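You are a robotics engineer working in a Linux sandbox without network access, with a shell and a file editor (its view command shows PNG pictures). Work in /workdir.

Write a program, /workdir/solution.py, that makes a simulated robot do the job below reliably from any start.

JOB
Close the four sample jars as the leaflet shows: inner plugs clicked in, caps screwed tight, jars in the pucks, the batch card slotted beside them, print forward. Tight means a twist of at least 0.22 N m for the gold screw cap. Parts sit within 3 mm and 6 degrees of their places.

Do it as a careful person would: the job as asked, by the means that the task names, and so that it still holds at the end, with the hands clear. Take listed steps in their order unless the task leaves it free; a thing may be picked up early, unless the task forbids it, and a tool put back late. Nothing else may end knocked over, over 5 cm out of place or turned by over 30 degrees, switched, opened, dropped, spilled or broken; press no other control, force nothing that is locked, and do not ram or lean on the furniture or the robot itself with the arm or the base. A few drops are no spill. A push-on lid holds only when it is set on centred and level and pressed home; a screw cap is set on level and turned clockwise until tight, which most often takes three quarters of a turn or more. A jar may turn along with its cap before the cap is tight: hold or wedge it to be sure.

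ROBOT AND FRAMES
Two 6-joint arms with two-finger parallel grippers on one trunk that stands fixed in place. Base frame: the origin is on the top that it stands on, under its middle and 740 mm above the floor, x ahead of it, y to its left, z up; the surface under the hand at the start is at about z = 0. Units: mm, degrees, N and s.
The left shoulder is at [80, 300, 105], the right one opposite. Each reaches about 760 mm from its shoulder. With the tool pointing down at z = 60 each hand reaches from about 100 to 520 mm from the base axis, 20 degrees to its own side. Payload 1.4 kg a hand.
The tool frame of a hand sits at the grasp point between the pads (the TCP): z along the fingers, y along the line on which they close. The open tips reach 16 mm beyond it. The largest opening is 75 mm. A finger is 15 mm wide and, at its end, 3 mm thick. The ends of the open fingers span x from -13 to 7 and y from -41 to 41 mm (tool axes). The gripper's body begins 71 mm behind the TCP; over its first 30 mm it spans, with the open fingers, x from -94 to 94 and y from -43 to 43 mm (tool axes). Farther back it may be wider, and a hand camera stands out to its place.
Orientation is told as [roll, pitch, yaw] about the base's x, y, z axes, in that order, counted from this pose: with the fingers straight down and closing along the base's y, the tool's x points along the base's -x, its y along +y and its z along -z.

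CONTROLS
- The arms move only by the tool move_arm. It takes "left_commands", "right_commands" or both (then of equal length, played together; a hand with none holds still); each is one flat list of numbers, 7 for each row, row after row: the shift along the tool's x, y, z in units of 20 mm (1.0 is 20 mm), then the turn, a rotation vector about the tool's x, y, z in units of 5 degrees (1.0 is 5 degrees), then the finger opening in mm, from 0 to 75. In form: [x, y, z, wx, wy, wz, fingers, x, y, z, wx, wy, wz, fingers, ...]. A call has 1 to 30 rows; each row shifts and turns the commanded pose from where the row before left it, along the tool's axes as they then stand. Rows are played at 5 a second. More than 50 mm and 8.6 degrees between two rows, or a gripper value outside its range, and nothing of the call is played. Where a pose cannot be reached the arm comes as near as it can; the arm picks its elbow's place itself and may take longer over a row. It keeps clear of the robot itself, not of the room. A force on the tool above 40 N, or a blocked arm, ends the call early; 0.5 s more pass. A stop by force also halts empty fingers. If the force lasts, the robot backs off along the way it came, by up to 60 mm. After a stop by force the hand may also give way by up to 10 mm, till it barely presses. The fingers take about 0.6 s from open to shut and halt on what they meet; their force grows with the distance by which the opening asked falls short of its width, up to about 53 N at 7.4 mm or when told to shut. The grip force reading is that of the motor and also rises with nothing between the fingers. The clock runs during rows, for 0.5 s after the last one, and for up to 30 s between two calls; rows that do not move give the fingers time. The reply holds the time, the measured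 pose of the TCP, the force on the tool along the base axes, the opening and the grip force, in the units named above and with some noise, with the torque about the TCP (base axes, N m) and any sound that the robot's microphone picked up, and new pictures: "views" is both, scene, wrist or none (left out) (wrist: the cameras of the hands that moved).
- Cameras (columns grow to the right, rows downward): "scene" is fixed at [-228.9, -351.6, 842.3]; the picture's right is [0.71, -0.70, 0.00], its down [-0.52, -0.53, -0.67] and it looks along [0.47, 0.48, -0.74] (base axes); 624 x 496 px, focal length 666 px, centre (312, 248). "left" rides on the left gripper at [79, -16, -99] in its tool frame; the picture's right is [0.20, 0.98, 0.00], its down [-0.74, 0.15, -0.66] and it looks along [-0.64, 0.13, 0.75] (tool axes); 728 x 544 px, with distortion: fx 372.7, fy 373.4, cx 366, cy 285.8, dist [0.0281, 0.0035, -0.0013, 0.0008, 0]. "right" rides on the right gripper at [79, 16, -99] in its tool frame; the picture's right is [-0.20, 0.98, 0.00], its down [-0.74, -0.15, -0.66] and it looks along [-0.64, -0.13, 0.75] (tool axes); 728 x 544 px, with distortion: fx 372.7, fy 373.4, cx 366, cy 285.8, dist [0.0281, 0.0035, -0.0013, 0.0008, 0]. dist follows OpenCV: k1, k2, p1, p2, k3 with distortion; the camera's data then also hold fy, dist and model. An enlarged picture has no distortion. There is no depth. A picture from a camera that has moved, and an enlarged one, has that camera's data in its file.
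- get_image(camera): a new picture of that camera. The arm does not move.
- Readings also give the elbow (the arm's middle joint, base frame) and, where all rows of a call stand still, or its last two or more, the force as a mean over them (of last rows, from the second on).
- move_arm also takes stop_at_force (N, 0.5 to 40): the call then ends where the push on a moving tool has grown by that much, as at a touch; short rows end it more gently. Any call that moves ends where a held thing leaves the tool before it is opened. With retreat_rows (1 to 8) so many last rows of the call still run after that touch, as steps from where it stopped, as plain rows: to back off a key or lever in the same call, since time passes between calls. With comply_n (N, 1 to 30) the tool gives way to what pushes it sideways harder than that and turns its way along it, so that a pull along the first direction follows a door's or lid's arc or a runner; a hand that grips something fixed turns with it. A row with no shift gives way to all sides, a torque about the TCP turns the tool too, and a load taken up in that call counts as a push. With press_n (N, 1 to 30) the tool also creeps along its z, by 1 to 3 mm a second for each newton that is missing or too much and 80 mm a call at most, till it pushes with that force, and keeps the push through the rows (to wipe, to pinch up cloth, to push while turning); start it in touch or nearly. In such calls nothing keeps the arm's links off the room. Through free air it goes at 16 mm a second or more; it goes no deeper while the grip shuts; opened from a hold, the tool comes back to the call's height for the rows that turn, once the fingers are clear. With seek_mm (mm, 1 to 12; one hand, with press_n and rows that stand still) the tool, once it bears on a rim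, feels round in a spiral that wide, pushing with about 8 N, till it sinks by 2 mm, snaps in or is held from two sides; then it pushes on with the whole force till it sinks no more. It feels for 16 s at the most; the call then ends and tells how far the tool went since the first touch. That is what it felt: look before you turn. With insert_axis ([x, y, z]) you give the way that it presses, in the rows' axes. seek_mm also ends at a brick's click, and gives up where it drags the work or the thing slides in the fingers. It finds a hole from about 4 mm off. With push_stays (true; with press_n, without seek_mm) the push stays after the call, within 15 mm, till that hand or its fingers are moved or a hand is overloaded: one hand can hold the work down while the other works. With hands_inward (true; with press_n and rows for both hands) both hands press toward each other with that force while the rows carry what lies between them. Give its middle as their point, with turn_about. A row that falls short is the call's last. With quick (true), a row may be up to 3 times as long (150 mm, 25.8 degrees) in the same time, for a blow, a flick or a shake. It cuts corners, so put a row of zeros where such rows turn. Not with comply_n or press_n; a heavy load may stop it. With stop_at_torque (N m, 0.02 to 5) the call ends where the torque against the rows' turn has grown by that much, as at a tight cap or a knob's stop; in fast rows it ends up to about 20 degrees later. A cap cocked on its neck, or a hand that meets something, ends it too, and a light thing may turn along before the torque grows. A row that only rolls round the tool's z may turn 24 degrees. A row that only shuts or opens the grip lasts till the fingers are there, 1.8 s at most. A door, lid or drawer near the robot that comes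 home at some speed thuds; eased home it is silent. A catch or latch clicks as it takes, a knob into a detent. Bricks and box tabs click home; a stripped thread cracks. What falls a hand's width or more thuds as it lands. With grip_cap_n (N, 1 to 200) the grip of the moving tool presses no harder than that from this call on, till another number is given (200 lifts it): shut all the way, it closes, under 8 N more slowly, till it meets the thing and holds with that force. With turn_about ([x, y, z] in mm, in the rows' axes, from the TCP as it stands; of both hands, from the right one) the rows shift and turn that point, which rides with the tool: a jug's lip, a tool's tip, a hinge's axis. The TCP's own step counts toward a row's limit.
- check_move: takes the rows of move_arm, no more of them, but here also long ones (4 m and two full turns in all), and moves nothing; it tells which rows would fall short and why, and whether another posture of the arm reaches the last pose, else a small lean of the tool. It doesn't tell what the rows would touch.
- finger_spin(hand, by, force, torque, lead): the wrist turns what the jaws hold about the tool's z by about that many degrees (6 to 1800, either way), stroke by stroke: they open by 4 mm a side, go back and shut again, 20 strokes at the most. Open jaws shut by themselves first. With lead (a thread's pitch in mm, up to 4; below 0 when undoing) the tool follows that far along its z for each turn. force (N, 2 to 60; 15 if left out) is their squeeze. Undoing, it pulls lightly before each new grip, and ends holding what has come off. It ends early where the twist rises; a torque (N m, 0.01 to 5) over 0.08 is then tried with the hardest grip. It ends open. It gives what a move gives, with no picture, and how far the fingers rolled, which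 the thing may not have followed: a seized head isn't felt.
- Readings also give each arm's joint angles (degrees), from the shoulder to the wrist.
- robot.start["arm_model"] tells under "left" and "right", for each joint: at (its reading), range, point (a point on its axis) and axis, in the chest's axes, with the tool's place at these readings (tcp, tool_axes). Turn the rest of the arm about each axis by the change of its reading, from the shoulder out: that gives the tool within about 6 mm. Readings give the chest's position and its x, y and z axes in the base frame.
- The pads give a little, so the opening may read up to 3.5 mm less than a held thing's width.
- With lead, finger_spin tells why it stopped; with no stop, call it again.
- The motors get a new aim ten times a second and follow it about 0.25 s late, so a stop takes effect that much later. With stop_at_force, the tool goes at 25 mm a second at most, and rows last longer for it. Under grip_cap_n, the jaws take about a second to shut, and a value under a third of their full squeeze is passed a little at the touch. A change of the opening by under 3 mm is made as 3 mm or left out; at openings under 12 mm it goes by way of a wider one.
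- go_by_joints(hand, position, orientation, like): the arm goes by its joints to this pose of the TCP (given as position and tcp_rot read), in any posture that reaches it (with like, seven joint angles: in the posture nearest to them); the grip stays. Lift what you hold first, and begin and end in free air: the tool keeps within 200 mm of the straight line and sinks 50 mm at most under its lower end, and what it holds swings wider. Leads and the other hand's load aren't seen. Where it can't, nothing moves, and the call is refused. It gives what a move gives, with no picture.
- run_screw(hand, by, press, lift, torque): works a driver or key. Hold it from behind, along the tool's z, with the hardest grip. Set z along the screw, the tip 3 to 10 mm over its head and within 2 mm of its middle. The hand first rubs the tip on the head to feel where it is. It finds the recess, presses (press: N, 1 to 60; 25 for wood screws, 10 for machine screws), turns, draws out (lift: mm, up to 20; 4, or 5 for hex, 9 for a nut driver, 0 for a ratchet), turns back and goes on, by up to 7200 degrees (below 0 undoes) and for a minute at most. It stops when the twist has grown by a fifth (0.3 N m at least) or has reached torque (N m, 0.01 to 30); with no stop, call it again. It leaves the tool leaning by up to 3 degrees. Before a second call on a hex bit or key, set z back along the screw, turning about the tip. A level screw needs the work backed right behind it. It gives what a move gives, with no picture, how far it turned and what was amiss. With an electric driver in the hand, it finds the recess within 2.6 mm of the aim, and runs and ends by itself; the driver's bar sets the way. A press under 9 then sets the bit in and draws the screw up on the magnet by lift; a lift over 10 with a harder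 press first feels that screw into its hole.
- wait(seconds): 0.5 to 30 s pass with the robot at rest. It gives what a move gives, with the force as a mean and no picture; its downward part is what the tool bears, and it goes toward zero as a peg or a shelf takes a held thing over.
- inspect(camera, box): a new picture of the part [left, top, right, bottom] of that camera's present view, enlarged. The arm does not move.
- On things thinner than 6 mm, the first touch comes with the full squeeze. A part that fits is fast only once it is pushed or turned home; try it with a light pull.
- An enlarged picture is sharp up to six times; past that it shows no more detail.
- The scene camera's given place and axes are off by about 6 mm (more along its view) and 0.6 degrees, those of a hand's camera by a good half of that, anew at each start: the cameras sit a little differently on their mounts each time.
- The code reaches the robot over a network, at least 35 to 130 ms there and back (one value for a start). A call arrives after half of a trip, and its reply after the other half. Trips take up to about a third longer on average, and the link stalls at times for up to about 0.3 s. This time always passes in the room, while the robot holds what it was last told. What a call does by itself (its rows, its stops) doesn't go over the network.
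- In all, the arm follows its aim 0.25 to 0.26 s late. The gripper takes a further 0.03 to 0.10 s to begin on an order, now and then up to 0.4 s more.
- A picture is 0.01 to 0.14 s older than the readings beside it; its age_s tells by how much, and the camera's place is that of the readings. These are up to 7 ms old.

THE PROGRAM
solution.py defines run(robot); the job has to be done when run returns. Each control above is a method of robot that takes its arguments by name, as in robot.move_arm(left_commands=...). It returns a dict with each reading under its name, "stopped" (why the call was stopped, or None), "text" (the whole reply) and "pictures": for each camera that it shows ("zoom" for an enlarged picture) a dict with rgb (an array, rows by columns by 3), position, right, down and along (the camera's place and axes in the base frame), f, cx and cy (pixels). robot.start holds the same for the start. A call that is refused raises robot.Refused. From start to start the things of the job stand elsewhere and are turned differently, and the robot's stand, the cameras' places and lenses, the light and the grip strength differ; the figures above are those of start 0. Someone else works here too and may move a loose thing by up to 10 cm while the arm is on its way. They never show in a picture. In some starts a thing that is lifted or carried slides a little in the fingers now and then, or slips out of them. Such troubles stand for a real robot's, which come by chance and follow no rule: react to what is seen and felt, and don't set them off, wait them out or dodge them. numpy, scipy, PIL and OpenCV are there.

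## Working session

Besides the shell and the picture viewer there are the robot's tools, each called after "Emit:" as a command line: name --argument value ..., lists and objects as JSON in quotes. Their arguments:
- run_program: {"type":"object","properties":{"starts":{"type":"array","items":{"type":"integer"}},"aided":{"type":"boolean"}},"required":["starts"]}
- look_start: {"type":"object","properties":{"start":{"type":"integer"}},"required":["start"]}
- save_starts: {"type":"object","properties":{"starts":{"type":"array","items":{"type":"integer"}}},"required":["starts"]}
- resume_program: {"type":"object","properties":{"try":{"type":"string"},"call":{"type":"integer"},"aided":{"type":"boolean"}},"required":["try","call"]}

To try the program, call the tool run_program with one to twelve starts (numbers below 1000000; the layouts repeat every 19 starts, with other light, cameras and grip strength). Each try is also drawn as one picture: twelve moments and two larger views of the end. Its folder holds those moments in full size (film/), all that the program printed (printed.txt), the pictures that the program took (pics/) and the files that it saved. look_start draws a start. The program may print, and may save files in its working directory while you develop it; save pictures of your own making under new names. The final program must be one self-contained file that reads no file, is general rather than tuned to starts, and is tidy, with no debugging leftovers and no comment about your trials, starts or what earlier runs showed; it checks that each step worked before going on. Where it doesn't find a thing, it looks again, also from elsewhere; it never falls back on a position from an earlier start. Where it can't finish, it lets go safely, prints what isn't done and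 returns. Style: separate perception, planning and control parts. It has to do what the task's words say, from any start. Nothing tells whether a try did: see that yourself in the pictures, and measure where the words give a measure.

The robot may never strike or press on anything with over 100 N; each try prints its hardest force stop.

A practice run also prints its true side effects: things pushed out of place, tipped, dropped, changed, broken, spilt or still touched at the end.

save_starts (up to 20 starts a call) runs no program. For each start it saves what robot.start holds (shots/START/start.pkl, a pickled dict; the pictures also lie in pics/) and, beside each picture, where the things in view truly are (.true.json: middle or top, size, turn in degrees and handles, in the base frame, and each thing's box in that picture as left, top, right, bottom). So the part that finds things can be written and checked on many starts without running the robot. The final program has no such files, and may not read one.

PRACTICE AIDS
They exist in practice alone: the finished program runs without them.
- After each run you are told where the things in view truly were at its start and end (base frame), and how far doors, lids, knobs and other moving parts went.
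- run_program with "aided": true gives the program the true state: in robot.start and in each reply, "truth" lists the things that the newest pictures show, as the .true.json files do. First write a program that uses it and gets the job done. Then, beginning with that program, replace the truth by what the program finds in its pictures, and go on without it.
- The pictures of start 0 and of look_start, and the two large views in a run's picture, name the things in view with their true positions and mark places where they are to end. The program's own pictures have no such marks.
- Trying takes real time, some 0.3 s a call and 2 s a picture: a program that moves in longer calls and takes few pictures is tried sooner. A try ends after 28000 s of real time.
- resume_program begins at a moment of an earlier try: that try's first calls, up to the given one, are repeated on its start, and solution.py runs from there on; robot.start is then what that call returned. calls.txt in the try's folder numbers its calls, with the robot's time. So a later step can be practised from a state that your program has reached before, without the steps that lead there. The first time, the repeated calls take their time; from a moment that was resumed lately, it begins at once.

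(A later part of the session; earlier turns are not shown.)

```bash
cd /workdir && cat src/30_parts.py src/40_calibration.py
```

```text
# ----------------------------------------------------------------- the parts
# A part's frame has its origin in the middle of its underside, z up.

JAR_RADIUS, JAR_HEIGHT = 27.0, 41.0
PLUG_RADIUS, PLUG_HEIGHT, PLUG_FLOOR = 22.3, 7.0, 1.2
CAP_RADIUS, CAP_HEIGHT = 28.0, 21.0
PEDESTAL_HEIGHT = 20.0
CARD_WIDTH, CARD_HEIGHT, CARD_FOOT = 60.0, 70.0, 12.0
STAND_HEIGHT = 28.0

# The rack's frame: on the table under the middle of the four pucks, x away from its front.
PUCK_PITCH, PUCK_TOP, PUCK_FLOOR = 84.0, 41.0, 29.5
PUCKS = [np.array([0.0, (1.5 - k) * PUCK_PITCH, 0.0]) for k in range(4)]
SLOT, SLOT_TOP, SLOT_HALF = np.array([0.0, -212.0, 0.0]), 27.5, (7.5, 36.0)
PLATE_TOP, RACK_HALF_WIDTH, RACK_ENDS = 6.0, 46.0, (-272.0, 200.0)
STACK_TOP = 80.0

FINGER_TIP = 16.0


def jar_outline(eye):
    """The glass hardly shows, so this is the outline of the cream in it."""
    top = Outline.circle([0, 0, 31.2], 19.0)
    shoulder = Outline.circle([0, 0, 23.4], 22.35).clear_of(eye, [(0, 0, 19.5, 24, 31.2)])
    return Outline.joined([top, shoulder.facing(eye, -0.3), Outline.circle([0, 0, 9.4], 22.3, -1).facing(eye, 0.35)])


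def plug_outline(eye):
    return Outline.joined([Outline.circle([0, 0, PLUG_HEIGHT], PLUG_RADIUS).facing(eye, -1, -0.1),
                           Outline.circle([0, 0, 5.7], PLUG_RADIUS).facing(eye, 0.1),
                           Outline.circle([0, 0, PLUG_HEIGHT], 17.4, 1, 56),
                           Outline.circle([0, 0, PLUG_HEIGHT], 4.2, -1, 16)])


def cap_outline(eye):
    return Outline.joined([Outline.circle([0, 0, CAP_HEIGHT], 24.55),
                           Outline.circle([0, 0, 20.3], 27.6).facing(eye, -1, 0.0),
                           Outline.circle([0, 0, 16.0], 27.75).facing(eye, 0.35)])


def card_outline(eye, lowest=24.0):
    """Top and side edges of the card's face (x is its normal), down to a height."""
    toward, half = (1.0 if eye[0] > 0 else -1.0), CARD_WIDTH / 2
    edges = [Outline.line([-toward, -half + 1, CARD_HEIGHT], [-toward, half - 1, CARD_HEIGHT], UP, spacing=1.5)]
    for side in (-1, 1):
        face = -toward if eye[1] * side > half else toward
        edges.append(Outline.line([face, side * half, lowest], [face, side * half, CARD_HEIGHT - 1], [0, side, 0], spacing=1.5))
    if lowest < 2:
        edges.append(Outline.line([toward, -half + 1, 0], [toward, half - 1, 0], -UP, spacing=1.5))
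    return Outline.joined(edges)


def rack_outline(eye, cylinders=()):
    edges = []
    for puck in PUCKS:
        edges += [Outline.circle(puck + PUCK_TOP * UP, 36.4), Outline.circle(puck + PUCK_TOP * UP, 29.55, count=48),
                  Outline.circle(puck + 39.0 * UP, 27.45)]
    for axis, side in ((0, -1), (0, 1), (1, -1)):
        outward, along = side * np.eye(3)[axis], np.eye(3)[1 - axis] * (SLOT_HALF[1 - axis] - 2)
        middle = SLOT + outward * SLOT_HALF[axis]
        middle[2] = PLATE_TOP if (eye - middle) @ outward > 0 else SLOT_TOP
        edges.append(Outline.line(middle - along, middle + along, outward, 1))
    return Outline.joined(edges).clear_of(eye, cylinders)


def fingers_outline(opening):
    """The fingers as their own hand's camera sees them, in the tool's frame."""
    edges = []
    for side in (-1, 1):
        def corner(x, thickness, z):
            return np.array([x, side * (opening / 2 + 0.55 + thickness), z])
        slope = [corner(-9.0, 0, 15), corner(-19.55, 0, 3), corner(-35.3, 0, -20)]
        back = [corner(4.65, 2.85, 14), corner(5.55, 6.85, -12.2), corner(6.35, 15.5, -35)]
        edges += [Outline.line(a, b, [-1, 0, 1], 1, 1.7) for a, b in zip(slope, slope[1:])]
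        edges += [Outline.line(a, b, [0, side, 0], 1, 1.7) for a, b in zip(back, back[1:])]
        edges.append(Outline.line(corner(4.6, 0.4, FINGER_TIP), corner(4.6, 1.2, FINGER_TIP), UP, 1, 0.2))
    return Outline.joined(edges)


def hand_mask(view, tool_in_camera, opening):
    """The pixels that the hand covers in its own camera's picture, with a small margin."""
    sections = [(FINGER_TIP, 5, -8, 3.5), (-12, 6, -31, 7.5), (-42, 8, -52, 23), (-72, 8, -60, 30)]
    solids = [[(x, y, z) for x in (-60, 12) for y in np.arange(-70, 71, 20) for z in (-62, -80)]]
    for side in (-1, 1):
        for pair in zip(sections, sections[1:]):
            solids.append([(x, side * (opening / 2 + y), z) for z, back, front, thickness in pair
                           for x, y in ((back, 0), (back, thickness), (front, 0))])
    mask = np.zeros(view.hidden.shape, np.uint8)
    for solid in solids:
        corners = view.pixels(apply(tool_in_camera, solid))
        cv2.fillConvexPoly(mask, cv2.convexHull(corners.round().astype(np.int32)), 1)
    return cv2.dilate(mask, np.ones((9, 9), np.uint8)) > 0


# ------------------------------------------------------------ finding things

WORK_AREA = (30.0, 680.0, -560.0, 760.0)
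RACK_AREA = (240.0, 600.0, -420.0, 660.0)


def brightness(colours):
    return np.mean(colours, -1)


def warmth(colours):
    """How much redder than blue, on a log scale, so that a colour cast only shifts it."""
    return np.log((colours[..., 0] + 8.0) / (colours[..., 2] + 8.0))


class TopView:
    """A picture laid onto a level plane; rows run along x, columns along y."""

    def __init__(self, view, height, area, cell=1.5):
        self.cell = cell
        self.points = np.stack(np.meshgrid(np.arange(area[0], area[1], cell), np.arange(area[2], area[3], cell),
                                           [height], indexing="ij"), -1)[:, :, 0]
        pixels = view.project(self.points).astype(np.float32)
        self.shown = view.shows(pixels)
        self.colour = cv2.GaussianBlur(cv2.remap(view.image, pixels, None, cv2.INTER_LINEAR), (0, 0), 0.6)

    def ring_response(self, rings):
        """How well each cell suits as the centre of these (radius, step) brightness edges."""
        grey = brightness(self.colour)
        slopes = np.stack([cv2.Sobel(grey, cv2.CV_32F, 0, 1), cv2.Sobel(grey, cv2.CV_32F, 1, 0)]) / 8
        slopes *= cv2.erode(self.shown.astype(np.uint8), np.ones((5, 5), np.uint8)) / (np.hypot(*slopes) + 3.0)
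        half = int(max(radius for radius, _ in rings) / self.cell) + 4
        offsets = np.mgrid[-half:half + 1, -half:half + 1] * self.cell
        distance = np.hypot(*offsets) + 1e-6
        kernel = sum(step * np.exp(-0.5 * ((distance - radius) / 1.3) ** 2) for radius, step in rings)
        kernel /= np.abs(kernel).sum()
        return sum(cv2.filter2D(s, -1, kernel * o / distance, borderType=cv2.BORDER_CONSTANT)
                   for s, o in zip(slopes, offsets))

    def peaks(self, response, least, most):
        found = np.argwhere((response == maximum_filter(response, round(20 / self.cell))) & (response > least))
        found = sorted(map(tuple, found), key=lambda cell: -response[cell])
        return [self.points[cell] for cell in found[:most]]


def ring_colours(view, part, radii, height):
    rings = [Outline.circle(height * UP, radius, count=32).points for radius in radii]
    return view.colours(apply(part, np.concatenate(rings)))


def looks_like_jar(view, part, table):
    cream = ring_colours(view, part, (6, 11, 16), 31.5)
    if len(cream) < 30:
        return False
    light = brightness(cream)
    return (0.1 < np.median(warmth(cream)) - warmth(table) < 0.6 and np.median(light) > 1.15 * brightness(table)
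            and np.percentile(light, 10) > 0.7 * np.median(light))


def looks_like_plug(view, part, table):
    flange = ring_colours(view, part, (19.8,), PLUG_HEIGHT)
    return (len(flange) >= 10 and abs(np.median(warmth(flange)) - warmth(table) - 0.1) < 0.3
            and np.percentile(brightness(flange), 20) > 1.15 * brightness(table))


def looks_like_cap(view, part, table):
    top = ring_colours(view, part, (10, 16, 21), 18.0)
    wall = Outline.circle([0, 0, 0], CAP_RADIUS).facing(apply(inverse(part), view.pose[:3, 3]), 0.4).points
    side = view.colours(apply(part, np.concatenate([wall + z * UP for z in (5, 8, 11)])))
    return any(len(gold) >= 15 and np.median(warmth(gold)) - warmth(table) > 0.45 for gold in (top, side))


@dataclass(frozen=True)
class Kind:
    """What is known of a kind of part. Heights over the table are those of its underside."""
    name: str
    count: int
    radius: float
    height: float
    stands_at: float        # where it is laid out
    seat: float             # where it ends up in the rack
    entry: float            # how far over its seat it may first touch
    proud: float            # how far over its seat it may rest when just set down
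    grip_width: float
    grip_opening: float
    grip_force: float
    tips_at: float          # height of the fingertips over its underside
    outline: object
    least_support: float
    looks_right: object = None
    rings: tuple = ()       # (radius, step) of the edges in its top face
    ring_height: float = 0.0


JAR = Kind("jar", 4, JAR_RADIUS, JAR_HEIGHT, stands_at=0.0, seat=PUCK_FLOOR, entry=12.0, proud=3.0,
           grip_width=54.0, grip_opening=75.0, grip_force=30.0, tips_at=14.5, outline=jar_outline,
           least_support=0.65, looks_right=looks_like_jar, rings=((19.3, -1),), ring_height=31.2)
PLUG = Kind("plug", 4, PLUG_RADIUS, PLUG_HEIGHT, stands_at=PEDESTAL_HEIGHT, seat=66.4, entry=4.5, proud=4.0,
            grip_width=44.6, grip_opening=60.0, grip_force=15.0, tips_at=1.5, outline=plug_outline,
            least_support=0.8, looks_right=looks_like_plug, rings=((22.5, -1), (17.0, 0.6)), ring_height=PLUG_HEIGHT)
CAP = Kind("cap", 4, CAP_RADIUS, CAP_HEIGHT, stands_at=0.0, seat=57.0, entry=17.0, proud=5.0,
           grip_width=56.0, grip_opening=72.0, grip_force=40.0, tips_at=5.0, outline=cap_outline,
           least_support=0.6, looks_right=looks_like_cap, rings=((28.0, -1), (24.0, 0.5)), ring_height=CAP_HEIGHT)
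CARD = Kind("card", 1, 31.0, CARD_HEIGHT, stands_at=CARD_FOOT, seat=PLATE_TOP, entry=21.5, proud=8.0,
            grip_width=2.0, grip_opening=44.0, grip_force=25.0, tips_at=27.0, outline=card_outline,
            least_support=0.8)
KINDS = (JAR, PLUG, CAP, CARD)


@dataclass(eq=False)
class Thing:
    """A loose part: its kind, where it stands, and how well it was seen there (0 to 1)."""
    kind: object
    pose: np.ndarray
    quality: float

    @property
    def position(self):
        return self.pose[:3, 3]


def table_colour(view):
    """The commonest colour of the work area, which is mostly bare table."""
    top = TopView(view, 0.0, WORK_AREA, 6.0)
    colours = top.colour[top.shown]
    if len(colours) < 20:
        return np.median(view.image.reshape(-1, 3), 0)
    features = np.c_[np.log(brightness(colours) + 8) / 0.25, warmth(colours) / 0.06]
    some = features[::max(1, len(features) // 150)]
    near = np.linalg.norm(features[:, None] - some, axis=2) < 1
    return np.median(colours[near[:, near.sum(0).argmax()]], 0)


def distinct(things, apart=35.0):
    """Of things seen at one place, the best seen."""
    kept = []
    for thing in sorted(things, key=lambda t: -t.quality):
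        if all(gap(thing.position, other.position) > apart for other in kept):
            kept.append(thing)
    return kept


def sighting_quality(view, fit):
    """Near things seen steeply from above are the best known; 0 for those too far off to trust."""
    way = view.pose[:3, 3] - (view.pose @ fit.in_camera)[:3, 3]
    distance = np.linalg.norm(way)
    return fit.support * (1 - distance / 1500) if distance < 520 and way[2] > 0.5 * distance else 0.0


def area_around(point, half):
    return (max(WORK_AREA[0], point[0] - half), min(WORK_AREA[1], point[0] + half),
            max(WORK_AREA[2], point[1] - half), min(WORK_AREA[3], point[1] + half))


def find_round_parts(view, kind, area, height, most=12):
    """All upright parts of a kind that stand at a height in an area of the picture."""
    table, things = table_colour(view), []
    top = TopView(view, height + kind.ring_height, area)
    for point in top.peaks(top.ring_response(kind.rings), 0.17, most):
        guess = inverse(view.pose) @ pose([point[0], point[1], height])
        fit = EdgeFitter(view, kind.outline).refine(guess, spread(3, 3, 1.0, 0.4, 0.4, 0.01), reaches=(4.0, 3.0, 2.0, 1.5))
        found = view.pose @ fit.in_camera
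        if fit.good(kind.least_support, 45) and sighting_quality(view, fit) and kind.looks_right(view, found, table):
            things.append(Thing(kind, levelled(found, height), sighting_quality(view, fit)))
    return distinct(things)


def rack_candidate(view, table):
    """The best place for four rings in a row with the black slot at their right end, and its score."""
    top = TopView(view, PUCK_TOP, RACK_AREA, 3.0)
    rings = top.ring_response(((37.0, -1), (28.0, 1)))
    black = top.shown & (brightness(TopView(view, SLOT_TOP - 6, RACK_AREA, 3.0).colour) < 0.45 * brightness(table))
    black = cv2.blur(black.astype(np.float32), (17, 3))
    candidates = []
    for yaw in np.arange(-30.0, 30.1, 1.5):
        def seen_from_middle(field_, place):
            dx, dy, _ = turn([0, 0, yaw]) @ place / top.cell
            return cv2.warpAffine(field_, np.float32([[1, 0, -dy], [0, 1, -dx]]), field_.shape[::-1])
        score = sum(seen_from_middle(rings, puck) for puck in PUCKS) + 0.25 * seen_from_middle(black, SLOT)
        cell = np.unravel_index(score.argmax(), score.shape)
        candidates.append((score[cell], pose(top.points[cell] * [1, 1, 0], turn([0, 0, yaw]))))
    return max(candidates, key=lambda c: c[0])


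def find_rack(view):
    """The rack in the picture of a camera whose tilt is known only to several degrees."""
    table, tilted, guesses = table_colour(view), copy.copy(view), []
    for tilt in itertools.product(np.arange(-7.5, 7.6, 2.5), repeat=2):
        if math.hypot(*tilt) < 8.0:
            tilted.pose = turned_about(view.pose, view.pose[:3, 3], [*tilt, 0])
            score, rack = rack_candidate(tilted, table)
            guesses.append((score, inverse(tilted.pose) @ rack))
    fitter = EdgeFitter(view, rack_outline)
    fits = [fitter.refine(guess, spread(8, 8, 15, 3, 3, 3), reaches=(7.0, 5.0, 5.0, 4.0, 3.0, 2.0, 2.0, 1.5))
            for _, guess in sorted(guesses, key=lambda g: -g[0])[:4]]
    best = max(fits, key=lambda fit: fit.count)
    tops = view.pixels(apply(best.in_camera, np.array(PUCKS) + PUCK_TOP * UP))
    block = view.pixels(apply(best.in_camera, [SLOT + [4.5, y, SLOT_TOP - 4] for y in range(-24, 25, 6)]))
    block = view.sample(block[view.shows(block)])
    if len(block) >= 4:
        in_step = np.median(brightness(block)) < 0.6 * brightness(table)
    else:
        in_step = view.shows(tops, border=20).all()
    return best if in_step and best.good(0.72, 300) else None


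def yellowness(colours, table):
    """Above 1 for the card's yellow, about 0 for the table and the other grey things."""
    return warmth(colours) - warmth(table)


def find_card(view, area):
    """The card in its stand: the upright rectangle that best covers a yellow patch.

    Its x axis points from the face that bears the white bar code label to the plain one.
    """
    table = table_colour(view)
    yellow = (yellowness(view.image, table) > 0.9) & (view.image[..., 1] > 0.7 * view.image[..., 0]) & ~view.hidden
    black = brightness(view.image) < 0.5 * brightness(table)
    top = TopView(view, CARD_FOOT + 48, area, 2.0)
    pixels = np.clip(view.project(top.points), 0, view.size - 1).astype(int)
    patch = cv2.GaussianBlur((yellow[pixels[..., 1], pixels[..., 0]] & top.shown).astype(np.float32), (0, 0), 4.0)

    def grid(ys, zs):
        return np.array([[0, y, z] for y in ys for z in zs], float)
    face = grid(np.linspace(-27.5, 27.5, 9), np.linspace(44, 67, 5))
    beside = np.r_[grid((-34, 34), np.linspace(26, 68, 7)), grid(np.linspace(-28, 28, 9), (76,))]
    stand = grid(np.linspace(-32, 32, 9), (0, 8))
    shifts = np.array([[x, y, 0] for x in range(-24, 25, 3) for y in range(-24, 25, 3)], float)

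    def share(mask, points):
        pixels = view.project(points)
        shown = view.shows(pixels)
        index = np.clip(pixels, 0, view.size - 1).round().astype(int)
        return (mask[index[..., 1], index[..., 0]] & shown).sum(-1) / np.maximum(shown.sum(-1), 0.6 * shown.shape[-1])

    candidates = []
    for point in top.peaks(patch, 0.15, 10):
        places = shifts + [point[0], point[1], CARD_FOOT]
        for yaw in range(-90, 90, 6):
            at = [places[:, None] + points @ turn([0, 0, yaw]).T for points in (face, beside, stand)]
            score = share(yellow, at[0]) - share(yellow, at[1]) + share(black, at[2])
            candidates.append((score.max(), pose(places[score.argmax()], turn([0, 0, yaw]))))
    score, guess = max(candidates, key=lambda c: c[0], default=(0, None))
    if score < 1.15:
        return []
    fitter = EdgeFitter(view, card_outline)
    fit = fitter.refine(inverse(view.pose) @ guess, spread(4, 4, 0.5, 0.3, 0.5, 8), reaches=(7.0, 5.0, 4.0, 3.0, 2.0, 1.5))
    if not fit.good(0.8, 60) or not sighting_quality(view, fit):
        return []
    found = levelled(view.pose @ fit.in_camera, CARD_FOOT)
    eye = apply(inverse(found), view.pose[:3, 3])
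    if abs(eye[0]) < 0.25 * np.linalg.norm(eye):
        return []
    printed = share(~yellow & ~view.hidden, apply(found, grid(range(-16, 17, 2), (26, 28, 30)))) > 0.3
    if printed != (eye[0] < 0):
        found = found @ pose(rotation=turn([0, 0, 180]))
    return [Thing(CARD, found, sighting_quality(view, fit))]


# ---------------------------------------------- where a hand and its camera truly are

class Calibration:
    """Kalman filter for the difference between an arm's readings and its true pose.

    The state holds the joints' zero errors, their sag under the arm's weight, their
    play, and small twists of the arm's base and of the hand on the wrist.
    """

    ZERO, SAG, PLAY, BASE, HAND = slice(0, 6), slice(6, 9), slice(9, 15), slice(15, 21), slice(21, 27)
    PLAY_DEGREES = np.array([0.12, 0.08, 0.08, 0.15, 0.15, 0.15])

    def __init__(self, kinematics):
        self.kinematics = kinematics
        self.state = np.zeros(27)
        self.state[self.SAG] = 0.35, 0.35, 0.15
        self.covariance = spread(0.5, 0.5, 0.6, 3, 2, 2.5, 0.3, 0.3, 0.3, *self.PLAY_DEGREES,
                                 25, 25, 2.5, 0.3, 0.3, 2.5, 0.6, 0.6, 0.6, 0.4, 0.4, 0.4)
        self.angles = kinematics.zero.copy()

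    def _joint_errors(self, angles, state):
        tool, points, axes = self.kinematics.chain(angles)
        masses = ((points[3], 1.0), ((points[5] + tool[:3, 3]) / 2, 1.0))
        errors = state[self.ZERO] + state[self.PLAY]
        for joint in (1, 2, 3):
            moment = sum(np.cross(at - points[joint], -mass * UP) @ axes[joint] for at, mass in masses)
            errors[joint] += state[self.SAG][joint - 1] * moment / (700.0, 500.0, 150.0)[joint - 1]
        return errors

    def _base(self, state):
        base = pose(self.kinematics.base)
        return base @ twist_pose(state[self.BASE]) @ inverse(base)

    def true_pose(self, reading, state=None):
        state = self.state if state is None else state
        angles = self.kinematics.solve(reading)[0]
        tool = self.kinematics.chain(angles + self._joint_errors(angles, state))[0]
        return self._base(state) @ tool @ twist_pose(state[self.HAND])

    def reading_for(self, tool):
        """The pose that the arm has to read for the hand to be truly at `tool`."""
        reading = tool
        for _ in range(3):
            reading = reading @ inverse(self.true_pose(reading)) @ tool
        return reading

    def _sensitivity(self, reading):
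        here = self.true_pose(reading)
        return np.array([twist_between(here, self.true_pose(reading, self.state + 0.01 * unit)) / 0.01
                         for unit in np.eye(len(self.state))]).T

    def uncertainty(self, reading, place):
        """Covariance of where the hand's camera will see a place, as a twist in that place's axes."""
        sensitivity = twist_transfer(inverse(place) @ self.true_pose(reading)) @ self._sensitivity(reading)
        return sensitivity @ self.covariance @ sensitivity.T

    def moved_to(self, reading):
        """A joint that has turned may lie anywhere in its play again."""
        angles = self.kinematics.solve(reading)[0]
        kept = np.ones(len(self.state))
        kept[self.PLAY] = np.exp(-np.abs(angles - self.angles) / 12.0 - 0.02)
        self.angles = angles
        self.state *= kept
        self.covariance *= np.outer(kept, kept)
        self.covariance[self.PLAY, self.PLAY] += np.diag((1 - kept[self.PLAY] ** 2) * self.PLAY_DEGREES ** 2)

    def learn(self, reading, place, in_tool, information, least_error):
        """Take in that a known place was seen at a pose in the tool's frame.

        `information` is that of the fit and `least_error` the covariance of what a fit
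        cannot tell, both in the place's axes.
        """
        information = information - information @ np.linalg.solve(information + np.linalg.inv(least_error), information)
        transfer = twist_transfer(inverse(in_tool))
        information = transfer.T @ information @ transfer
        prior, weight = self.state.copy(), np.linalg.inv(self.covariance)
        for _ in range(3):
            sensitivity = self._sensitivity(reading)
            miss = twist_between(self.true_pose(reading), place @ inverse(in_tool))
            self.covariance = np.linalg.inv(weight + sensitivity.T @ information @ sensitivity)
            self.state = self.state + self.covariance @ (sensitivity.T @ information @ miss + weight @ (prior - self.state))


class HandView(View):
    """A picture of a hand's camera, placed in the world by that arm's calibration."""

    def __init__(self, picture, calibration, reading, tool_in_camera, width):
        super().__init__(picture)
        self.calibration, self.reading, self.tool_in_camera = calibration, reading, tool_in_camera
        self.hidden = hand_mask(self, tool_in_camera, width)
        self._place_camera()

    def _place_camera(self):
        self.tool = self.calibration.true_pose(self.reading)
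        self.pose = self.tool @ inverse(self.tool_in_camera)

    def in_tool(self, fit):
        return inverse(self.tool_in_camera) @ fit.in_camera

    def measure(self, outline_for, place, slack, focus=(0, 0, 0)):
        """Fit a thing that stands about `slack` (deviations of a twist) from a place."""
        deviations = np.sqrt(np.diag(self.calibration.uncertainty(self.reading, place @ pose(focus))))
        spans = np.clip(3 * np.hypot(deviations[:3], slack[:3]), 2.0, 24.0)
        covariance = 4 * self.calibration.uncertainty(self.reading, place) + spread(*slack)
        fitter, guess = EdgeFitter(self, outline_for), inverse(self.pose) @ place
        return fitter.refine(guess, covariance, fitter.search(guess, spans, spans.max() / 8))

    def measure_held(self, outline_for, in_tool, slack):
        """Fit a thing that the fingers hold about `slack` from a pose in the tool's frame."""
        spans = 2.5 * np.array(slack[:3])
        fitter, guess = EdgeFitter(self, outline_for), self.tool_in_camera @ in_tool
        return fitter.refine(guess, spread(*slack), fitter.search(guess, spans, spans.max() / 8))

    def trust(self, fit, place, least_error, focus=(0, 0, 0)):
        """Correct the arm's calibration, given that the fitted thing truly stands at a place."""
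        focus = pose(focus)
        transfer = twist_transfer(focus)
        self.calibration.learn(self.reading, place @ focus, self.in_tool(fit) @ focus,
                               transfer.T @ fit.information @ transfer, spread(*least_error))
        self._place_camera()
```

```bash
cd /workdir && cat src/50_scene.py src/60_planning.py
```

```text
# ------------------------------------------------------------ what is where

# What a fit cannot tell of a thing's pose. A loose thing may stand anywhere, but stands upright.
RACK_ERROR = (0.15, 0.15, 0.25, 0.1, 0.1, 0.05)
STANDING_ERROR = (1e3, 1e3, 0.6, 0.8, 0.8, 1e3)
CARD_ERROR = (1e3, 1e3, 0.8, 2.0, 1e3, 1e3)


def cylinders_around(kind, part):
    """Upright cylinders (x, y, radius, top) that hold a part."""
    top = part[2, 3] + kind.height
    if kind is CARD:
        return [(*apply(part, [0, y, 0])[:2], 5.0, top) for y in range(-27, 28, 6)]
    return [(*part[:2, 3], kind.radius, top)]


def cylinders_under(kind, part):
    """The same for what a part is laid out on: the card's stand, a plug's corner of its board."""
    if kind is CARD:
        return [(*apply(part, [0, y, 0])[:2], 25.0, STAND_HEIGHT) for y in (-24, 0, 24)]
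    return [(*part[:2, 3], 47.0, PEDESTAL_HEIGHT)] if part[2, 3] == PEDESTAL_HEIGHT else []


class Scene:
    """The rack, what has been put into it, and the loose things around it."""

    def __init__(self):
        self.rack = None
        self.things = []
        self.seated = []        # (kind, index of its place in the rack)
        self.emptied = []       # cylinders around the stands that parts were taken from

    def of_kind(self, kind):
        return [thing for thing in self.things if thing.kind is kind]

    def unaccounted(self, kind):
        return kind.count - len(self.of_kind(kind)) - sum(each is kind for each, _ in self.seated)

    def seat(self, kind, index):
        """Where a part belongs; the card's print then faces the rack's front."""
        return self.rack @ pose((SLOT if kind is CARD else PUCKS[index]) + kind.seat * UP)

    def on_rack(self, point, border=0.0):
        x, y, _ = apply(inverse(self.rack), point)
        return abs(x) < RACK_HALF_WIDTH + border and RACK_ENDS[0] - border < y < RACK_ENDS[1] + border

    def obstacles(self, but=None):
        """Upright cylinders (x, y, radius, top) around everything, except what stands at one place."""
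        groups = [(thing.position, cylinders_around(thing.kind, thing.pose) + cylinders_under(thing.kind, thing.pose))
                  for thing in self.things]
        groups += [(self.seat(*each)[:3, 3], cylinders_around(each[0], raised(self.seat(*each), 2.0))) for each in self.seated]
        groups += [(cylinder[:2], [cylinder]) for cylinder in self.emptied]
        if self.rack is not None:
            groups += [(centre, [(*centre[:2], 44.0, PUCK_TOP)]) for centre in apply(self.rack, PUCKS)]
            block = apply(self.rack, [SLOT + [0, y, 0] for y in range(-28, 29, 14)])
            groups.append((block[2], [(x, y, 10.0, SLOT_TOP) for x, y, _ in block]))
        kept = [cylinder for centre, group in groups if but is None or gap(centre, but) > 20.0 for cylinder in group]
        return np.array(kept).reshape(-1, 4)

    # ---- the rack as the landmark of both hands

    def acquire(self, view):
        """Search the whole picture for the rack; its first sighting fixes the world's frame."""
        fit = find_rack(view)
        if fit and self.rack is None:
            seen = view.pose @ fit.in_camera
            upright = turn_vector(levelled(seen, 0.0)[:3, :3] @ seen[:3, :3].T)
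            self.rack = levelled(turned_about(seen, view.tool[:3, 3], upright), 0.0)
        if fit:
            view.trust(fit, self.rack, RACK_ERROR)
        return fit is not None

    def locate(self, view, in_the_way=()):
        """Correct an arm's calibration by the part of the rack that its camera sees."""
        cylinders = [(*PUCKS[index][:2], CAP_RADIUS + 1, PUCK_FLOOR + 1, kind.seat + kind.height + 2)
                     for kind, index in self.seated if kind is not CARD]
        for thing in [*self.things, *in_the_way]:
            part = inverse(self.rack) @ thing.pose
            cylinders += [(x, y, radius + 2, part[2, 3] - 2, top + 2) for x, y, radius, top in cylinders_around(thing.kind, part)]
        middle = apply(inverse(self.rack), view.tool[:3, 3])
        focus = min(PUCKS + [SLOT], key=lambda place: gap(place, middle)) + PUCK_TOP * UP
        fit = view.measure(lambda eye: rack_outline(eye, cylinders), self.rack, (0.5, 0.5, 0.5, 0.2, 0.2, 0.2), focus)
        if fit.good(0.65, 90):
            view.trust(fit, self.rack, RACK_ERROR, focus)
        return fit.good(0.65, 90)

    # ---- loose things

    def take_in(self, view):
        """Note the loose things that a picture shows."""
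        area, seen = area_around(view.pose[:3, 3], 450.0), []
        for kind in KINDS:
            if sum(each is kind for each, _ in self.seated) == kind.count:
                continue
            if kind is CARD:
                seen += find_card(view, area)
            else:
                seen += [thing for height in {kind.stands_at, 0.0} for thing in find_round_parts(view, kind, area, height)]
        self.things = distinct(self.things + [thing for thing in seen if not self.on_rack(thing.position)])

    def confirm(self, view, thing):
        """Measure a thing from close by; tells whether it is still about where it was."""
        card = thing.kind is CARD
        fit = view.measure(thing.kind.outline, thing.pose, (3, 3, 0.3, 0.2, 1.5, 4) if card else (3, 3, 0.3, 0.2, 0.2, 0.01))
        if not fit.good(thing.kind.least_support - 0.1, 30):
            return False
        height = thing.position[2]
        view.trust(fit, levelled(view.pose @ fit.in_camera, height), CARD_ERROR if card else STANDING_ERROR)
        thing.pose = levelled(view.pose @ fit.in_camera, height)
        return True

    def measure_seated(self, view, kind, index):
        """The pose of the part that lies at a place in the rack, or None if none shows there."""
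        fit = view.measure(kind.outline, self.seat(kind, index), (2, 2, 2.5, 3, 3, 2 if kind is CARD else 0.01))
        return view.pose @ fit.in_camera if fit.good(kind.least_support - 0.1, 30) else None

    def take_away(self, thing):
        self.things.remove(thing)
        self.emptied += cylinders_under(thing.kind, thing.pose)


# =============================================================================
# Planning: where a hand can be, how it gets there, and which hand does what
# =============================================================================

WIDEST = 75.0
TRAVEL_HEIGHT = 125.0       # of an empty hand
CARRY_HEIGHT = 55.0         # of a carried part's underside
HOVER = 6.0                 # between a part and what it is about to meet
LEAST_MARGIN = 3.0          # degrees that the joints keep from their limits
NEAR_BODY = 230.0           # nearer to an arm's foot or the trunk, the robot has to approve a pose
GOOD_MERIT = 10.0
TIP_CORNERS = np.array([[6.0, 0.0, 17.0], [-10.0, 0.0, 17.0]])
LEANS = (12, 5, 19, 26, -2, 33, -10, -20, -30, 40)

# Bearing toward the other arm, distance from the arm's foot, height, further turn of the hand, lean.
LOOKOUTS = [(20, 250, 230, 0, 22), (55, 250, 230, 0, 22), (80, 200, 170, 0, 8), (45, 190, 150, 0, 1),
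            (0, 190, 150, 70, 1), (-30, 190, 150, 70, 1), (-35, 220, 190, 0, 11), (-15, 250, 230, 0, 22)]
RESTING = (-45, 200, 170, 0, 10)


def lookout_pose(arm, lookout, aside=0.0):
    inward = -np.sign(arm.foot[1])
    angle, distance, height, further, lean = lookout
    return pose(arm.foot + distance * direction(inward * (angle + aside)) + height * UP,
                hand_rotation(inward * (angle + aside + further), lean))


def viewpoint(arm, target, standoff, further=0.0, least_lean=0.0):
    """A reachable pose from which the fingers point at a target, which their camera then sees freely."""
    heading = bearing(target - arm.foot) + further
    for lean in np.arange(least_lean, 70.0, 2.0):
        rotation = hand_rotation(heading, lean)
        tool = pose(target - standoff * rotation[:, 2], rotation)
        tool = raised(tool, max(0.0, TRAVEL_HEIGHT - tool[2, 3]))
        if arm.margin(tool) > 2 * LEAST_MARGIN:
            return tool
    return None


def leaned_into_reach(arm, tool, axis=None, pivot=None):
    """The pose with the fingertips swung outward by as little as brings it into reach, and that angle."""
    across = np.cross(direction(bearing(tool[:3, 3] - arm.foot)), UP)
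    axis = across if axis is None else axis * np.sign(axis @ across)
    for angle in np.arange(0.0, 40.0, 1.5):
        leaned = turned_about(tool, tool[:3, 3] if pivot is None else pivot, angle * axis)
        if arm.margin(leaned) > LEAST_MARGIN:
            return leaned, angle
    return tool, math.inf


def hand_points(opening):
    """Points on the outside of the fingers, the gripper's body and its camera, in the tool's frame."""
    fingers = []
    for z in np.linspace(FINGER_TIP, -72, 12):
        back, front, thickness = (np.interp(-z, [-16, 12, 42, 72], values)
                                  for values in ([7, 7, 8, 8], [-13, -31, -52, -60], [3.5, 7.5, 23, 30]))
        for x, y in ((back, thickness), ((back + front) / 2, thickness / 2), (front, 2.0)):
            fingers += [(x, side * (opening / 2 + y), z) for side in (-1, 1)]
    body = list(itertools.product(range(-94, 95, 47), (-43, -21, 0, 21, 43), [-71]))
    rail = list(itertools.product((-60, 12), (-70, 70), [-71]))
    camera = list(itertools.product([102], (-38, 0, 38), (-90, -120)))
    return np.array(fingers + body + rail + camera)


def underside_points(kind):
    if kind is CARD:
        return np.array([[0.0, y, 0.0] for y in range(-30, 31, 10)])
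    return Outline.circle([0, 0, 0], kind.radius, count=12).points


def clearance(points, cylinders):
    """The least distance of points from upright cylinders (x, y, radius, top)."""
    beside = np.linalg.norm(points[:, None, :2] - cylinders[:, :2], axis=2) - cylinders[:, 2]
    return np.maximum(beside, points[:, None, 2] - cylinders[:, 3]).min(initial=math.inf)


def room_for(tool, points, obstacles):
    """How far the hand keeps from obstacles, and its body from the table."""
    placed = apply(tool, points)
    return min(clearance(placed, obstacles), placed[points[:, 2] < -70, 2].min() - 5.0)


def route(arm, scene, goal):
    """Poses that lead straight up, across by the joints at a height that clears everything, and down."""
    points, lowest = hand_points(WIDEST), TRAVEL_HEIGHT
    if arm.load:
        points = np.r_[points, apply(arm.load.in_tool, underside_points(arm.load.kind))]
        lowest = CARRY_HEIGHT - (goal[:3, :3] @ arm.load.in_tool[:3, 3])[2]
    ends, obstacles = (arm.tool, goal), scene.obstacles()

    def lifted(tool, height):
        return leaned_into_reach(arm, raised(tool, height - tool[2, 3]))[0] if height > tool[2, 3] + 1 else tool
    for height in np.arange(lowest, lowest + 91.0, 15.0):
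        first, last = (arm.kinematics.solve(lifted(end, height))[0] for end in ends)
        count = max(1, math.ceil(np.abs((last - first) / [3.5, 3.5, 4.5, 7, 7, 7]).max()))
        across = [arm.kinematics.chain(angles)[0] for angles in np.linspace(first, last, count + 1)]
        across = [raised(tool, max(0.0, height - tool[2, 3])) for tool in across]
        if all(clearance(apply(tool, points), obstacles) > 11.0 for tool in across):
            break
    up, down = ([lifted(end, z) for z in np.arange(end[2, 3] + 25.0, height - 10.0, 25.0)] for end in ends)
    return up + [leaned_into_reach(arm, tool)[0] for tool in across] + down[::-1] + [goal]


def grip_in_part(kind, lean):
    """The tool's pose in the frame of an upright part, with the part's axis through the pads."""
    rotation = hand_rotation(0.0, lean)
    lowest = min((rotation @ corner)[2] for corner in TIP_CORNERS)
    return pose([-(rotation @ [-1.0, 0, 12.0])[0], 0.0, kind.tips_at - lowest], rotation)


def spun(part, angle):
    """A part turned anticlockwise about its own axis."""
    return part @ pose(rotation=turn([0, 0, angle]))


@dataclass
class Stance:
    """A hand at a part: the part's pose, turned to suit the hand, and the tool's pose in the part's frame."""
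    merit: float
    part: np.ndarray
    grip: np.ndarray

    def tool(self, height=0.0, clockwise=0.0):
        return raised(spun(self.part, -clockwise), height) @ self.grip


def best_stance(arm, scene, part, grip, opening, hover, stroke=0.0, least_margin=LEAST_MARGIN):
    """The best heading of a hand at a round part, with room for a clockwise stroke; None if none will do."""
    stances, obstacles, points = [], scene.obstacles(but=part[:3, 3]), hand_points(opening)
    outward = bearing(part[:3, 3] - arm.foot) - bearing(part[:3, 0]) + stroke / 2
    angles = np.linspace(0.0, stroke, 1 + math.ceil(stroke / 30.0))
    if max(arm.margin(spun(part, outward + further) @ grip) for further in (-70, 0, 70)) < -20.0:
        return None
    for further in range(-90, 91, 15):
        stance = Stance(0.0, spun(part, outward + further), grip)
        margin = min(arm.margin(tool) for tool in [stance.tool(hover)] + [stance.tool(0.0, angle) for angle in angles])
        room = min(room_for(stance.tool(0.0, angle), points, obstacles) for angle in angles)
        stance.merit = min(room, 10.0) + 0.5 * min(margin, 8.0) - 0.03 * abs(further)
        stances += [stance] * bool(margin > least_margin and room > 1.0)
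    stances.sort(key=lambda stance: -stance.merit)
    if min(gap(part[:3, 3], arm.foot), gap(part[:3, 3], (0, 0))) > NEAR_BODY:
        return next(iter(stances), None)
    inward = -6.0 * direction(bearing(part[:3, 3] - arm.foot))
    return next((stance for stance in stances if arm.could_follow(
        route(arm, scene, stance.tool(hover)) + [stance.tool(), shifted(stance.tool(), inward)])), None)


def finger_hover(kind):
    """How far over its grip the open hand is clear of a part."""
    return kind.height - kind.tips_at + HOVER


@dataclass
class Transfer:
    """One hand taking a thing from where it stands to a place."""
    merit: float
    arm: object
    thing: Thing
    stance: Stance
    place: np.ndarray


def direct_transfer(arm, scene, thing, place):
    """The best way for one arm to take a round thing to a place, or None."""
    kind, best = thing.kind, None
    for lean in LEANS:
        grip = grip_in_part(kind, lean)
        target = best_stance(arm, scene, place, grip, kind.grip_opening, kind.entry + 2 * HOVER)
        source = target and best_stance(arm, scene, thing.pose, grip, kind.grip_opening, finger_hover(kind))
        if source:
            merit = min(source.merit, target.merit) - 0.08 * abs(lean - LEANS[0])
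            if best is None or merit > best.merit:
                best = Transfer(merit, arm, thing, source, place)
            if merit > GOOD_MERIT:
                break
    return best


def free_spots(scene, kind, cost, but=None):
    """Places on the bare table in front of the rack with room all round, the cheapest first."""
    obstacles = scene.obstacles(but)
    spots = [np.array([x, y, 0.0]) for x in range(170, 400, 20) for y in range(-400, 620, 20)]
    spots = [spot for spot in spots if clearance(spot[None], obstacles) > kind.radius + 30.0
             and not scene.on_rack(spot, kind.radius + 15.0)]
    return [pose(spot) for spot in sorted(spots, key=cost)]


def plan_transfer(arms, scene, kind, place):
    """How to get a thing of a kind to a place; where no hand reaches both, the leg to a spot that will do."""
    def stretch(arm, *points):
        return sum(abs(gap(point, arm.foot) - 250.0) ** 2 for point in points)
    pairs = sorted(itertools.product(arms, scene.of_kind(kind)),
                   key=lambda pair: stretch(pair[0], pair[1].position, place[:3, 3]))
    direct = []
    for arm, thing in pairs:
        transfer = direct_transfer(arm, scene, thing, place)
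        if transfer and transfer.merit > GOOD_MERIT - 2.0:
            return transfer
        direct += [transfer] * bool(transfer)
    if direct:
        return max(direct, key=lambda transfer: transfer.merit)
    taker = min(arms, key=lambda arm: gap(place[:3, 3], arm.foot))
    for arm, thing in sorted(pairs, key=lambda pair: stretch(pair[0], pair[1].position)):
        spots = free_spots(scene, kind, lambda spot: stretch(arm, spot) + stretch(taker, spot))
        for spot in spots[:12:4]:
            transfer = direct_transfer(arm, scene, thing, spot)
            if transfer:
                return transfer
    return None


def card_path(arm, stance, heights, about_underside=False):
    """Poses at heights over a stance at the card, leaning out of the card's plane only as far as reach needs."""
    return [leaned_into_reach(arm, stance.tool(height), stance.part[:3, 1],
                              raised(stance.part, height)[:3, 3] if about_underside else None) for height in heights]


def plan_card_transfer(arms, scene, card, slot):
    """The grip on the card's faces with which one hand reaches both its stand and the slot best, or None."""
    ways = []
    for arm, heading, lean in itertools.product(arms, (90, -90), range(-20, 61, 10)):
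        rotation = turn([0, 0, heading])
        for along, higher in ((0, 0), (-12, 0), (12, 0), (0, 15)):
            grip = pose([0, along, higher], rotation) @ grip_in_part(CARD, lean)
            source, target = Stance(0.0, card.pose, grip), Stance(0.0, slot, grip)
            if min(arm.margin(turned_about(s.tool(), s.part[:3, 3], 12 * np.cross(direction(bearing(s.part[:3, 3] - arm.foot)), UP)))
                   for s in (source, target)) < 0.0:
                continue
            (taken, pick_lean), = card_path(arm, source, [0.0])
            (_, slot_lean), = card_path(arm, target, [CARD.entry], True)
            room = min(room_for(taken, hand_points(CARD.grip_opening), scene.obstacles(but=card.position)),
                       room_for(target.tool(), hand_points(16.0), scene.obstacles(but=slot[:3, 3])))
            merit = min(room, 10.0) - pick_lean - 2 * slot_lean - 0.05 * abs(lean - 10) - 0.05 * (abs(along) + higher)
            if room > 2.0 and pick_lean < 14.0 and slot_lean < 8.0:
                ways.append(Transfer(merit, arm, card, source, slot))
    return max(ways, key=lambda way: way.merit, default=None)
```

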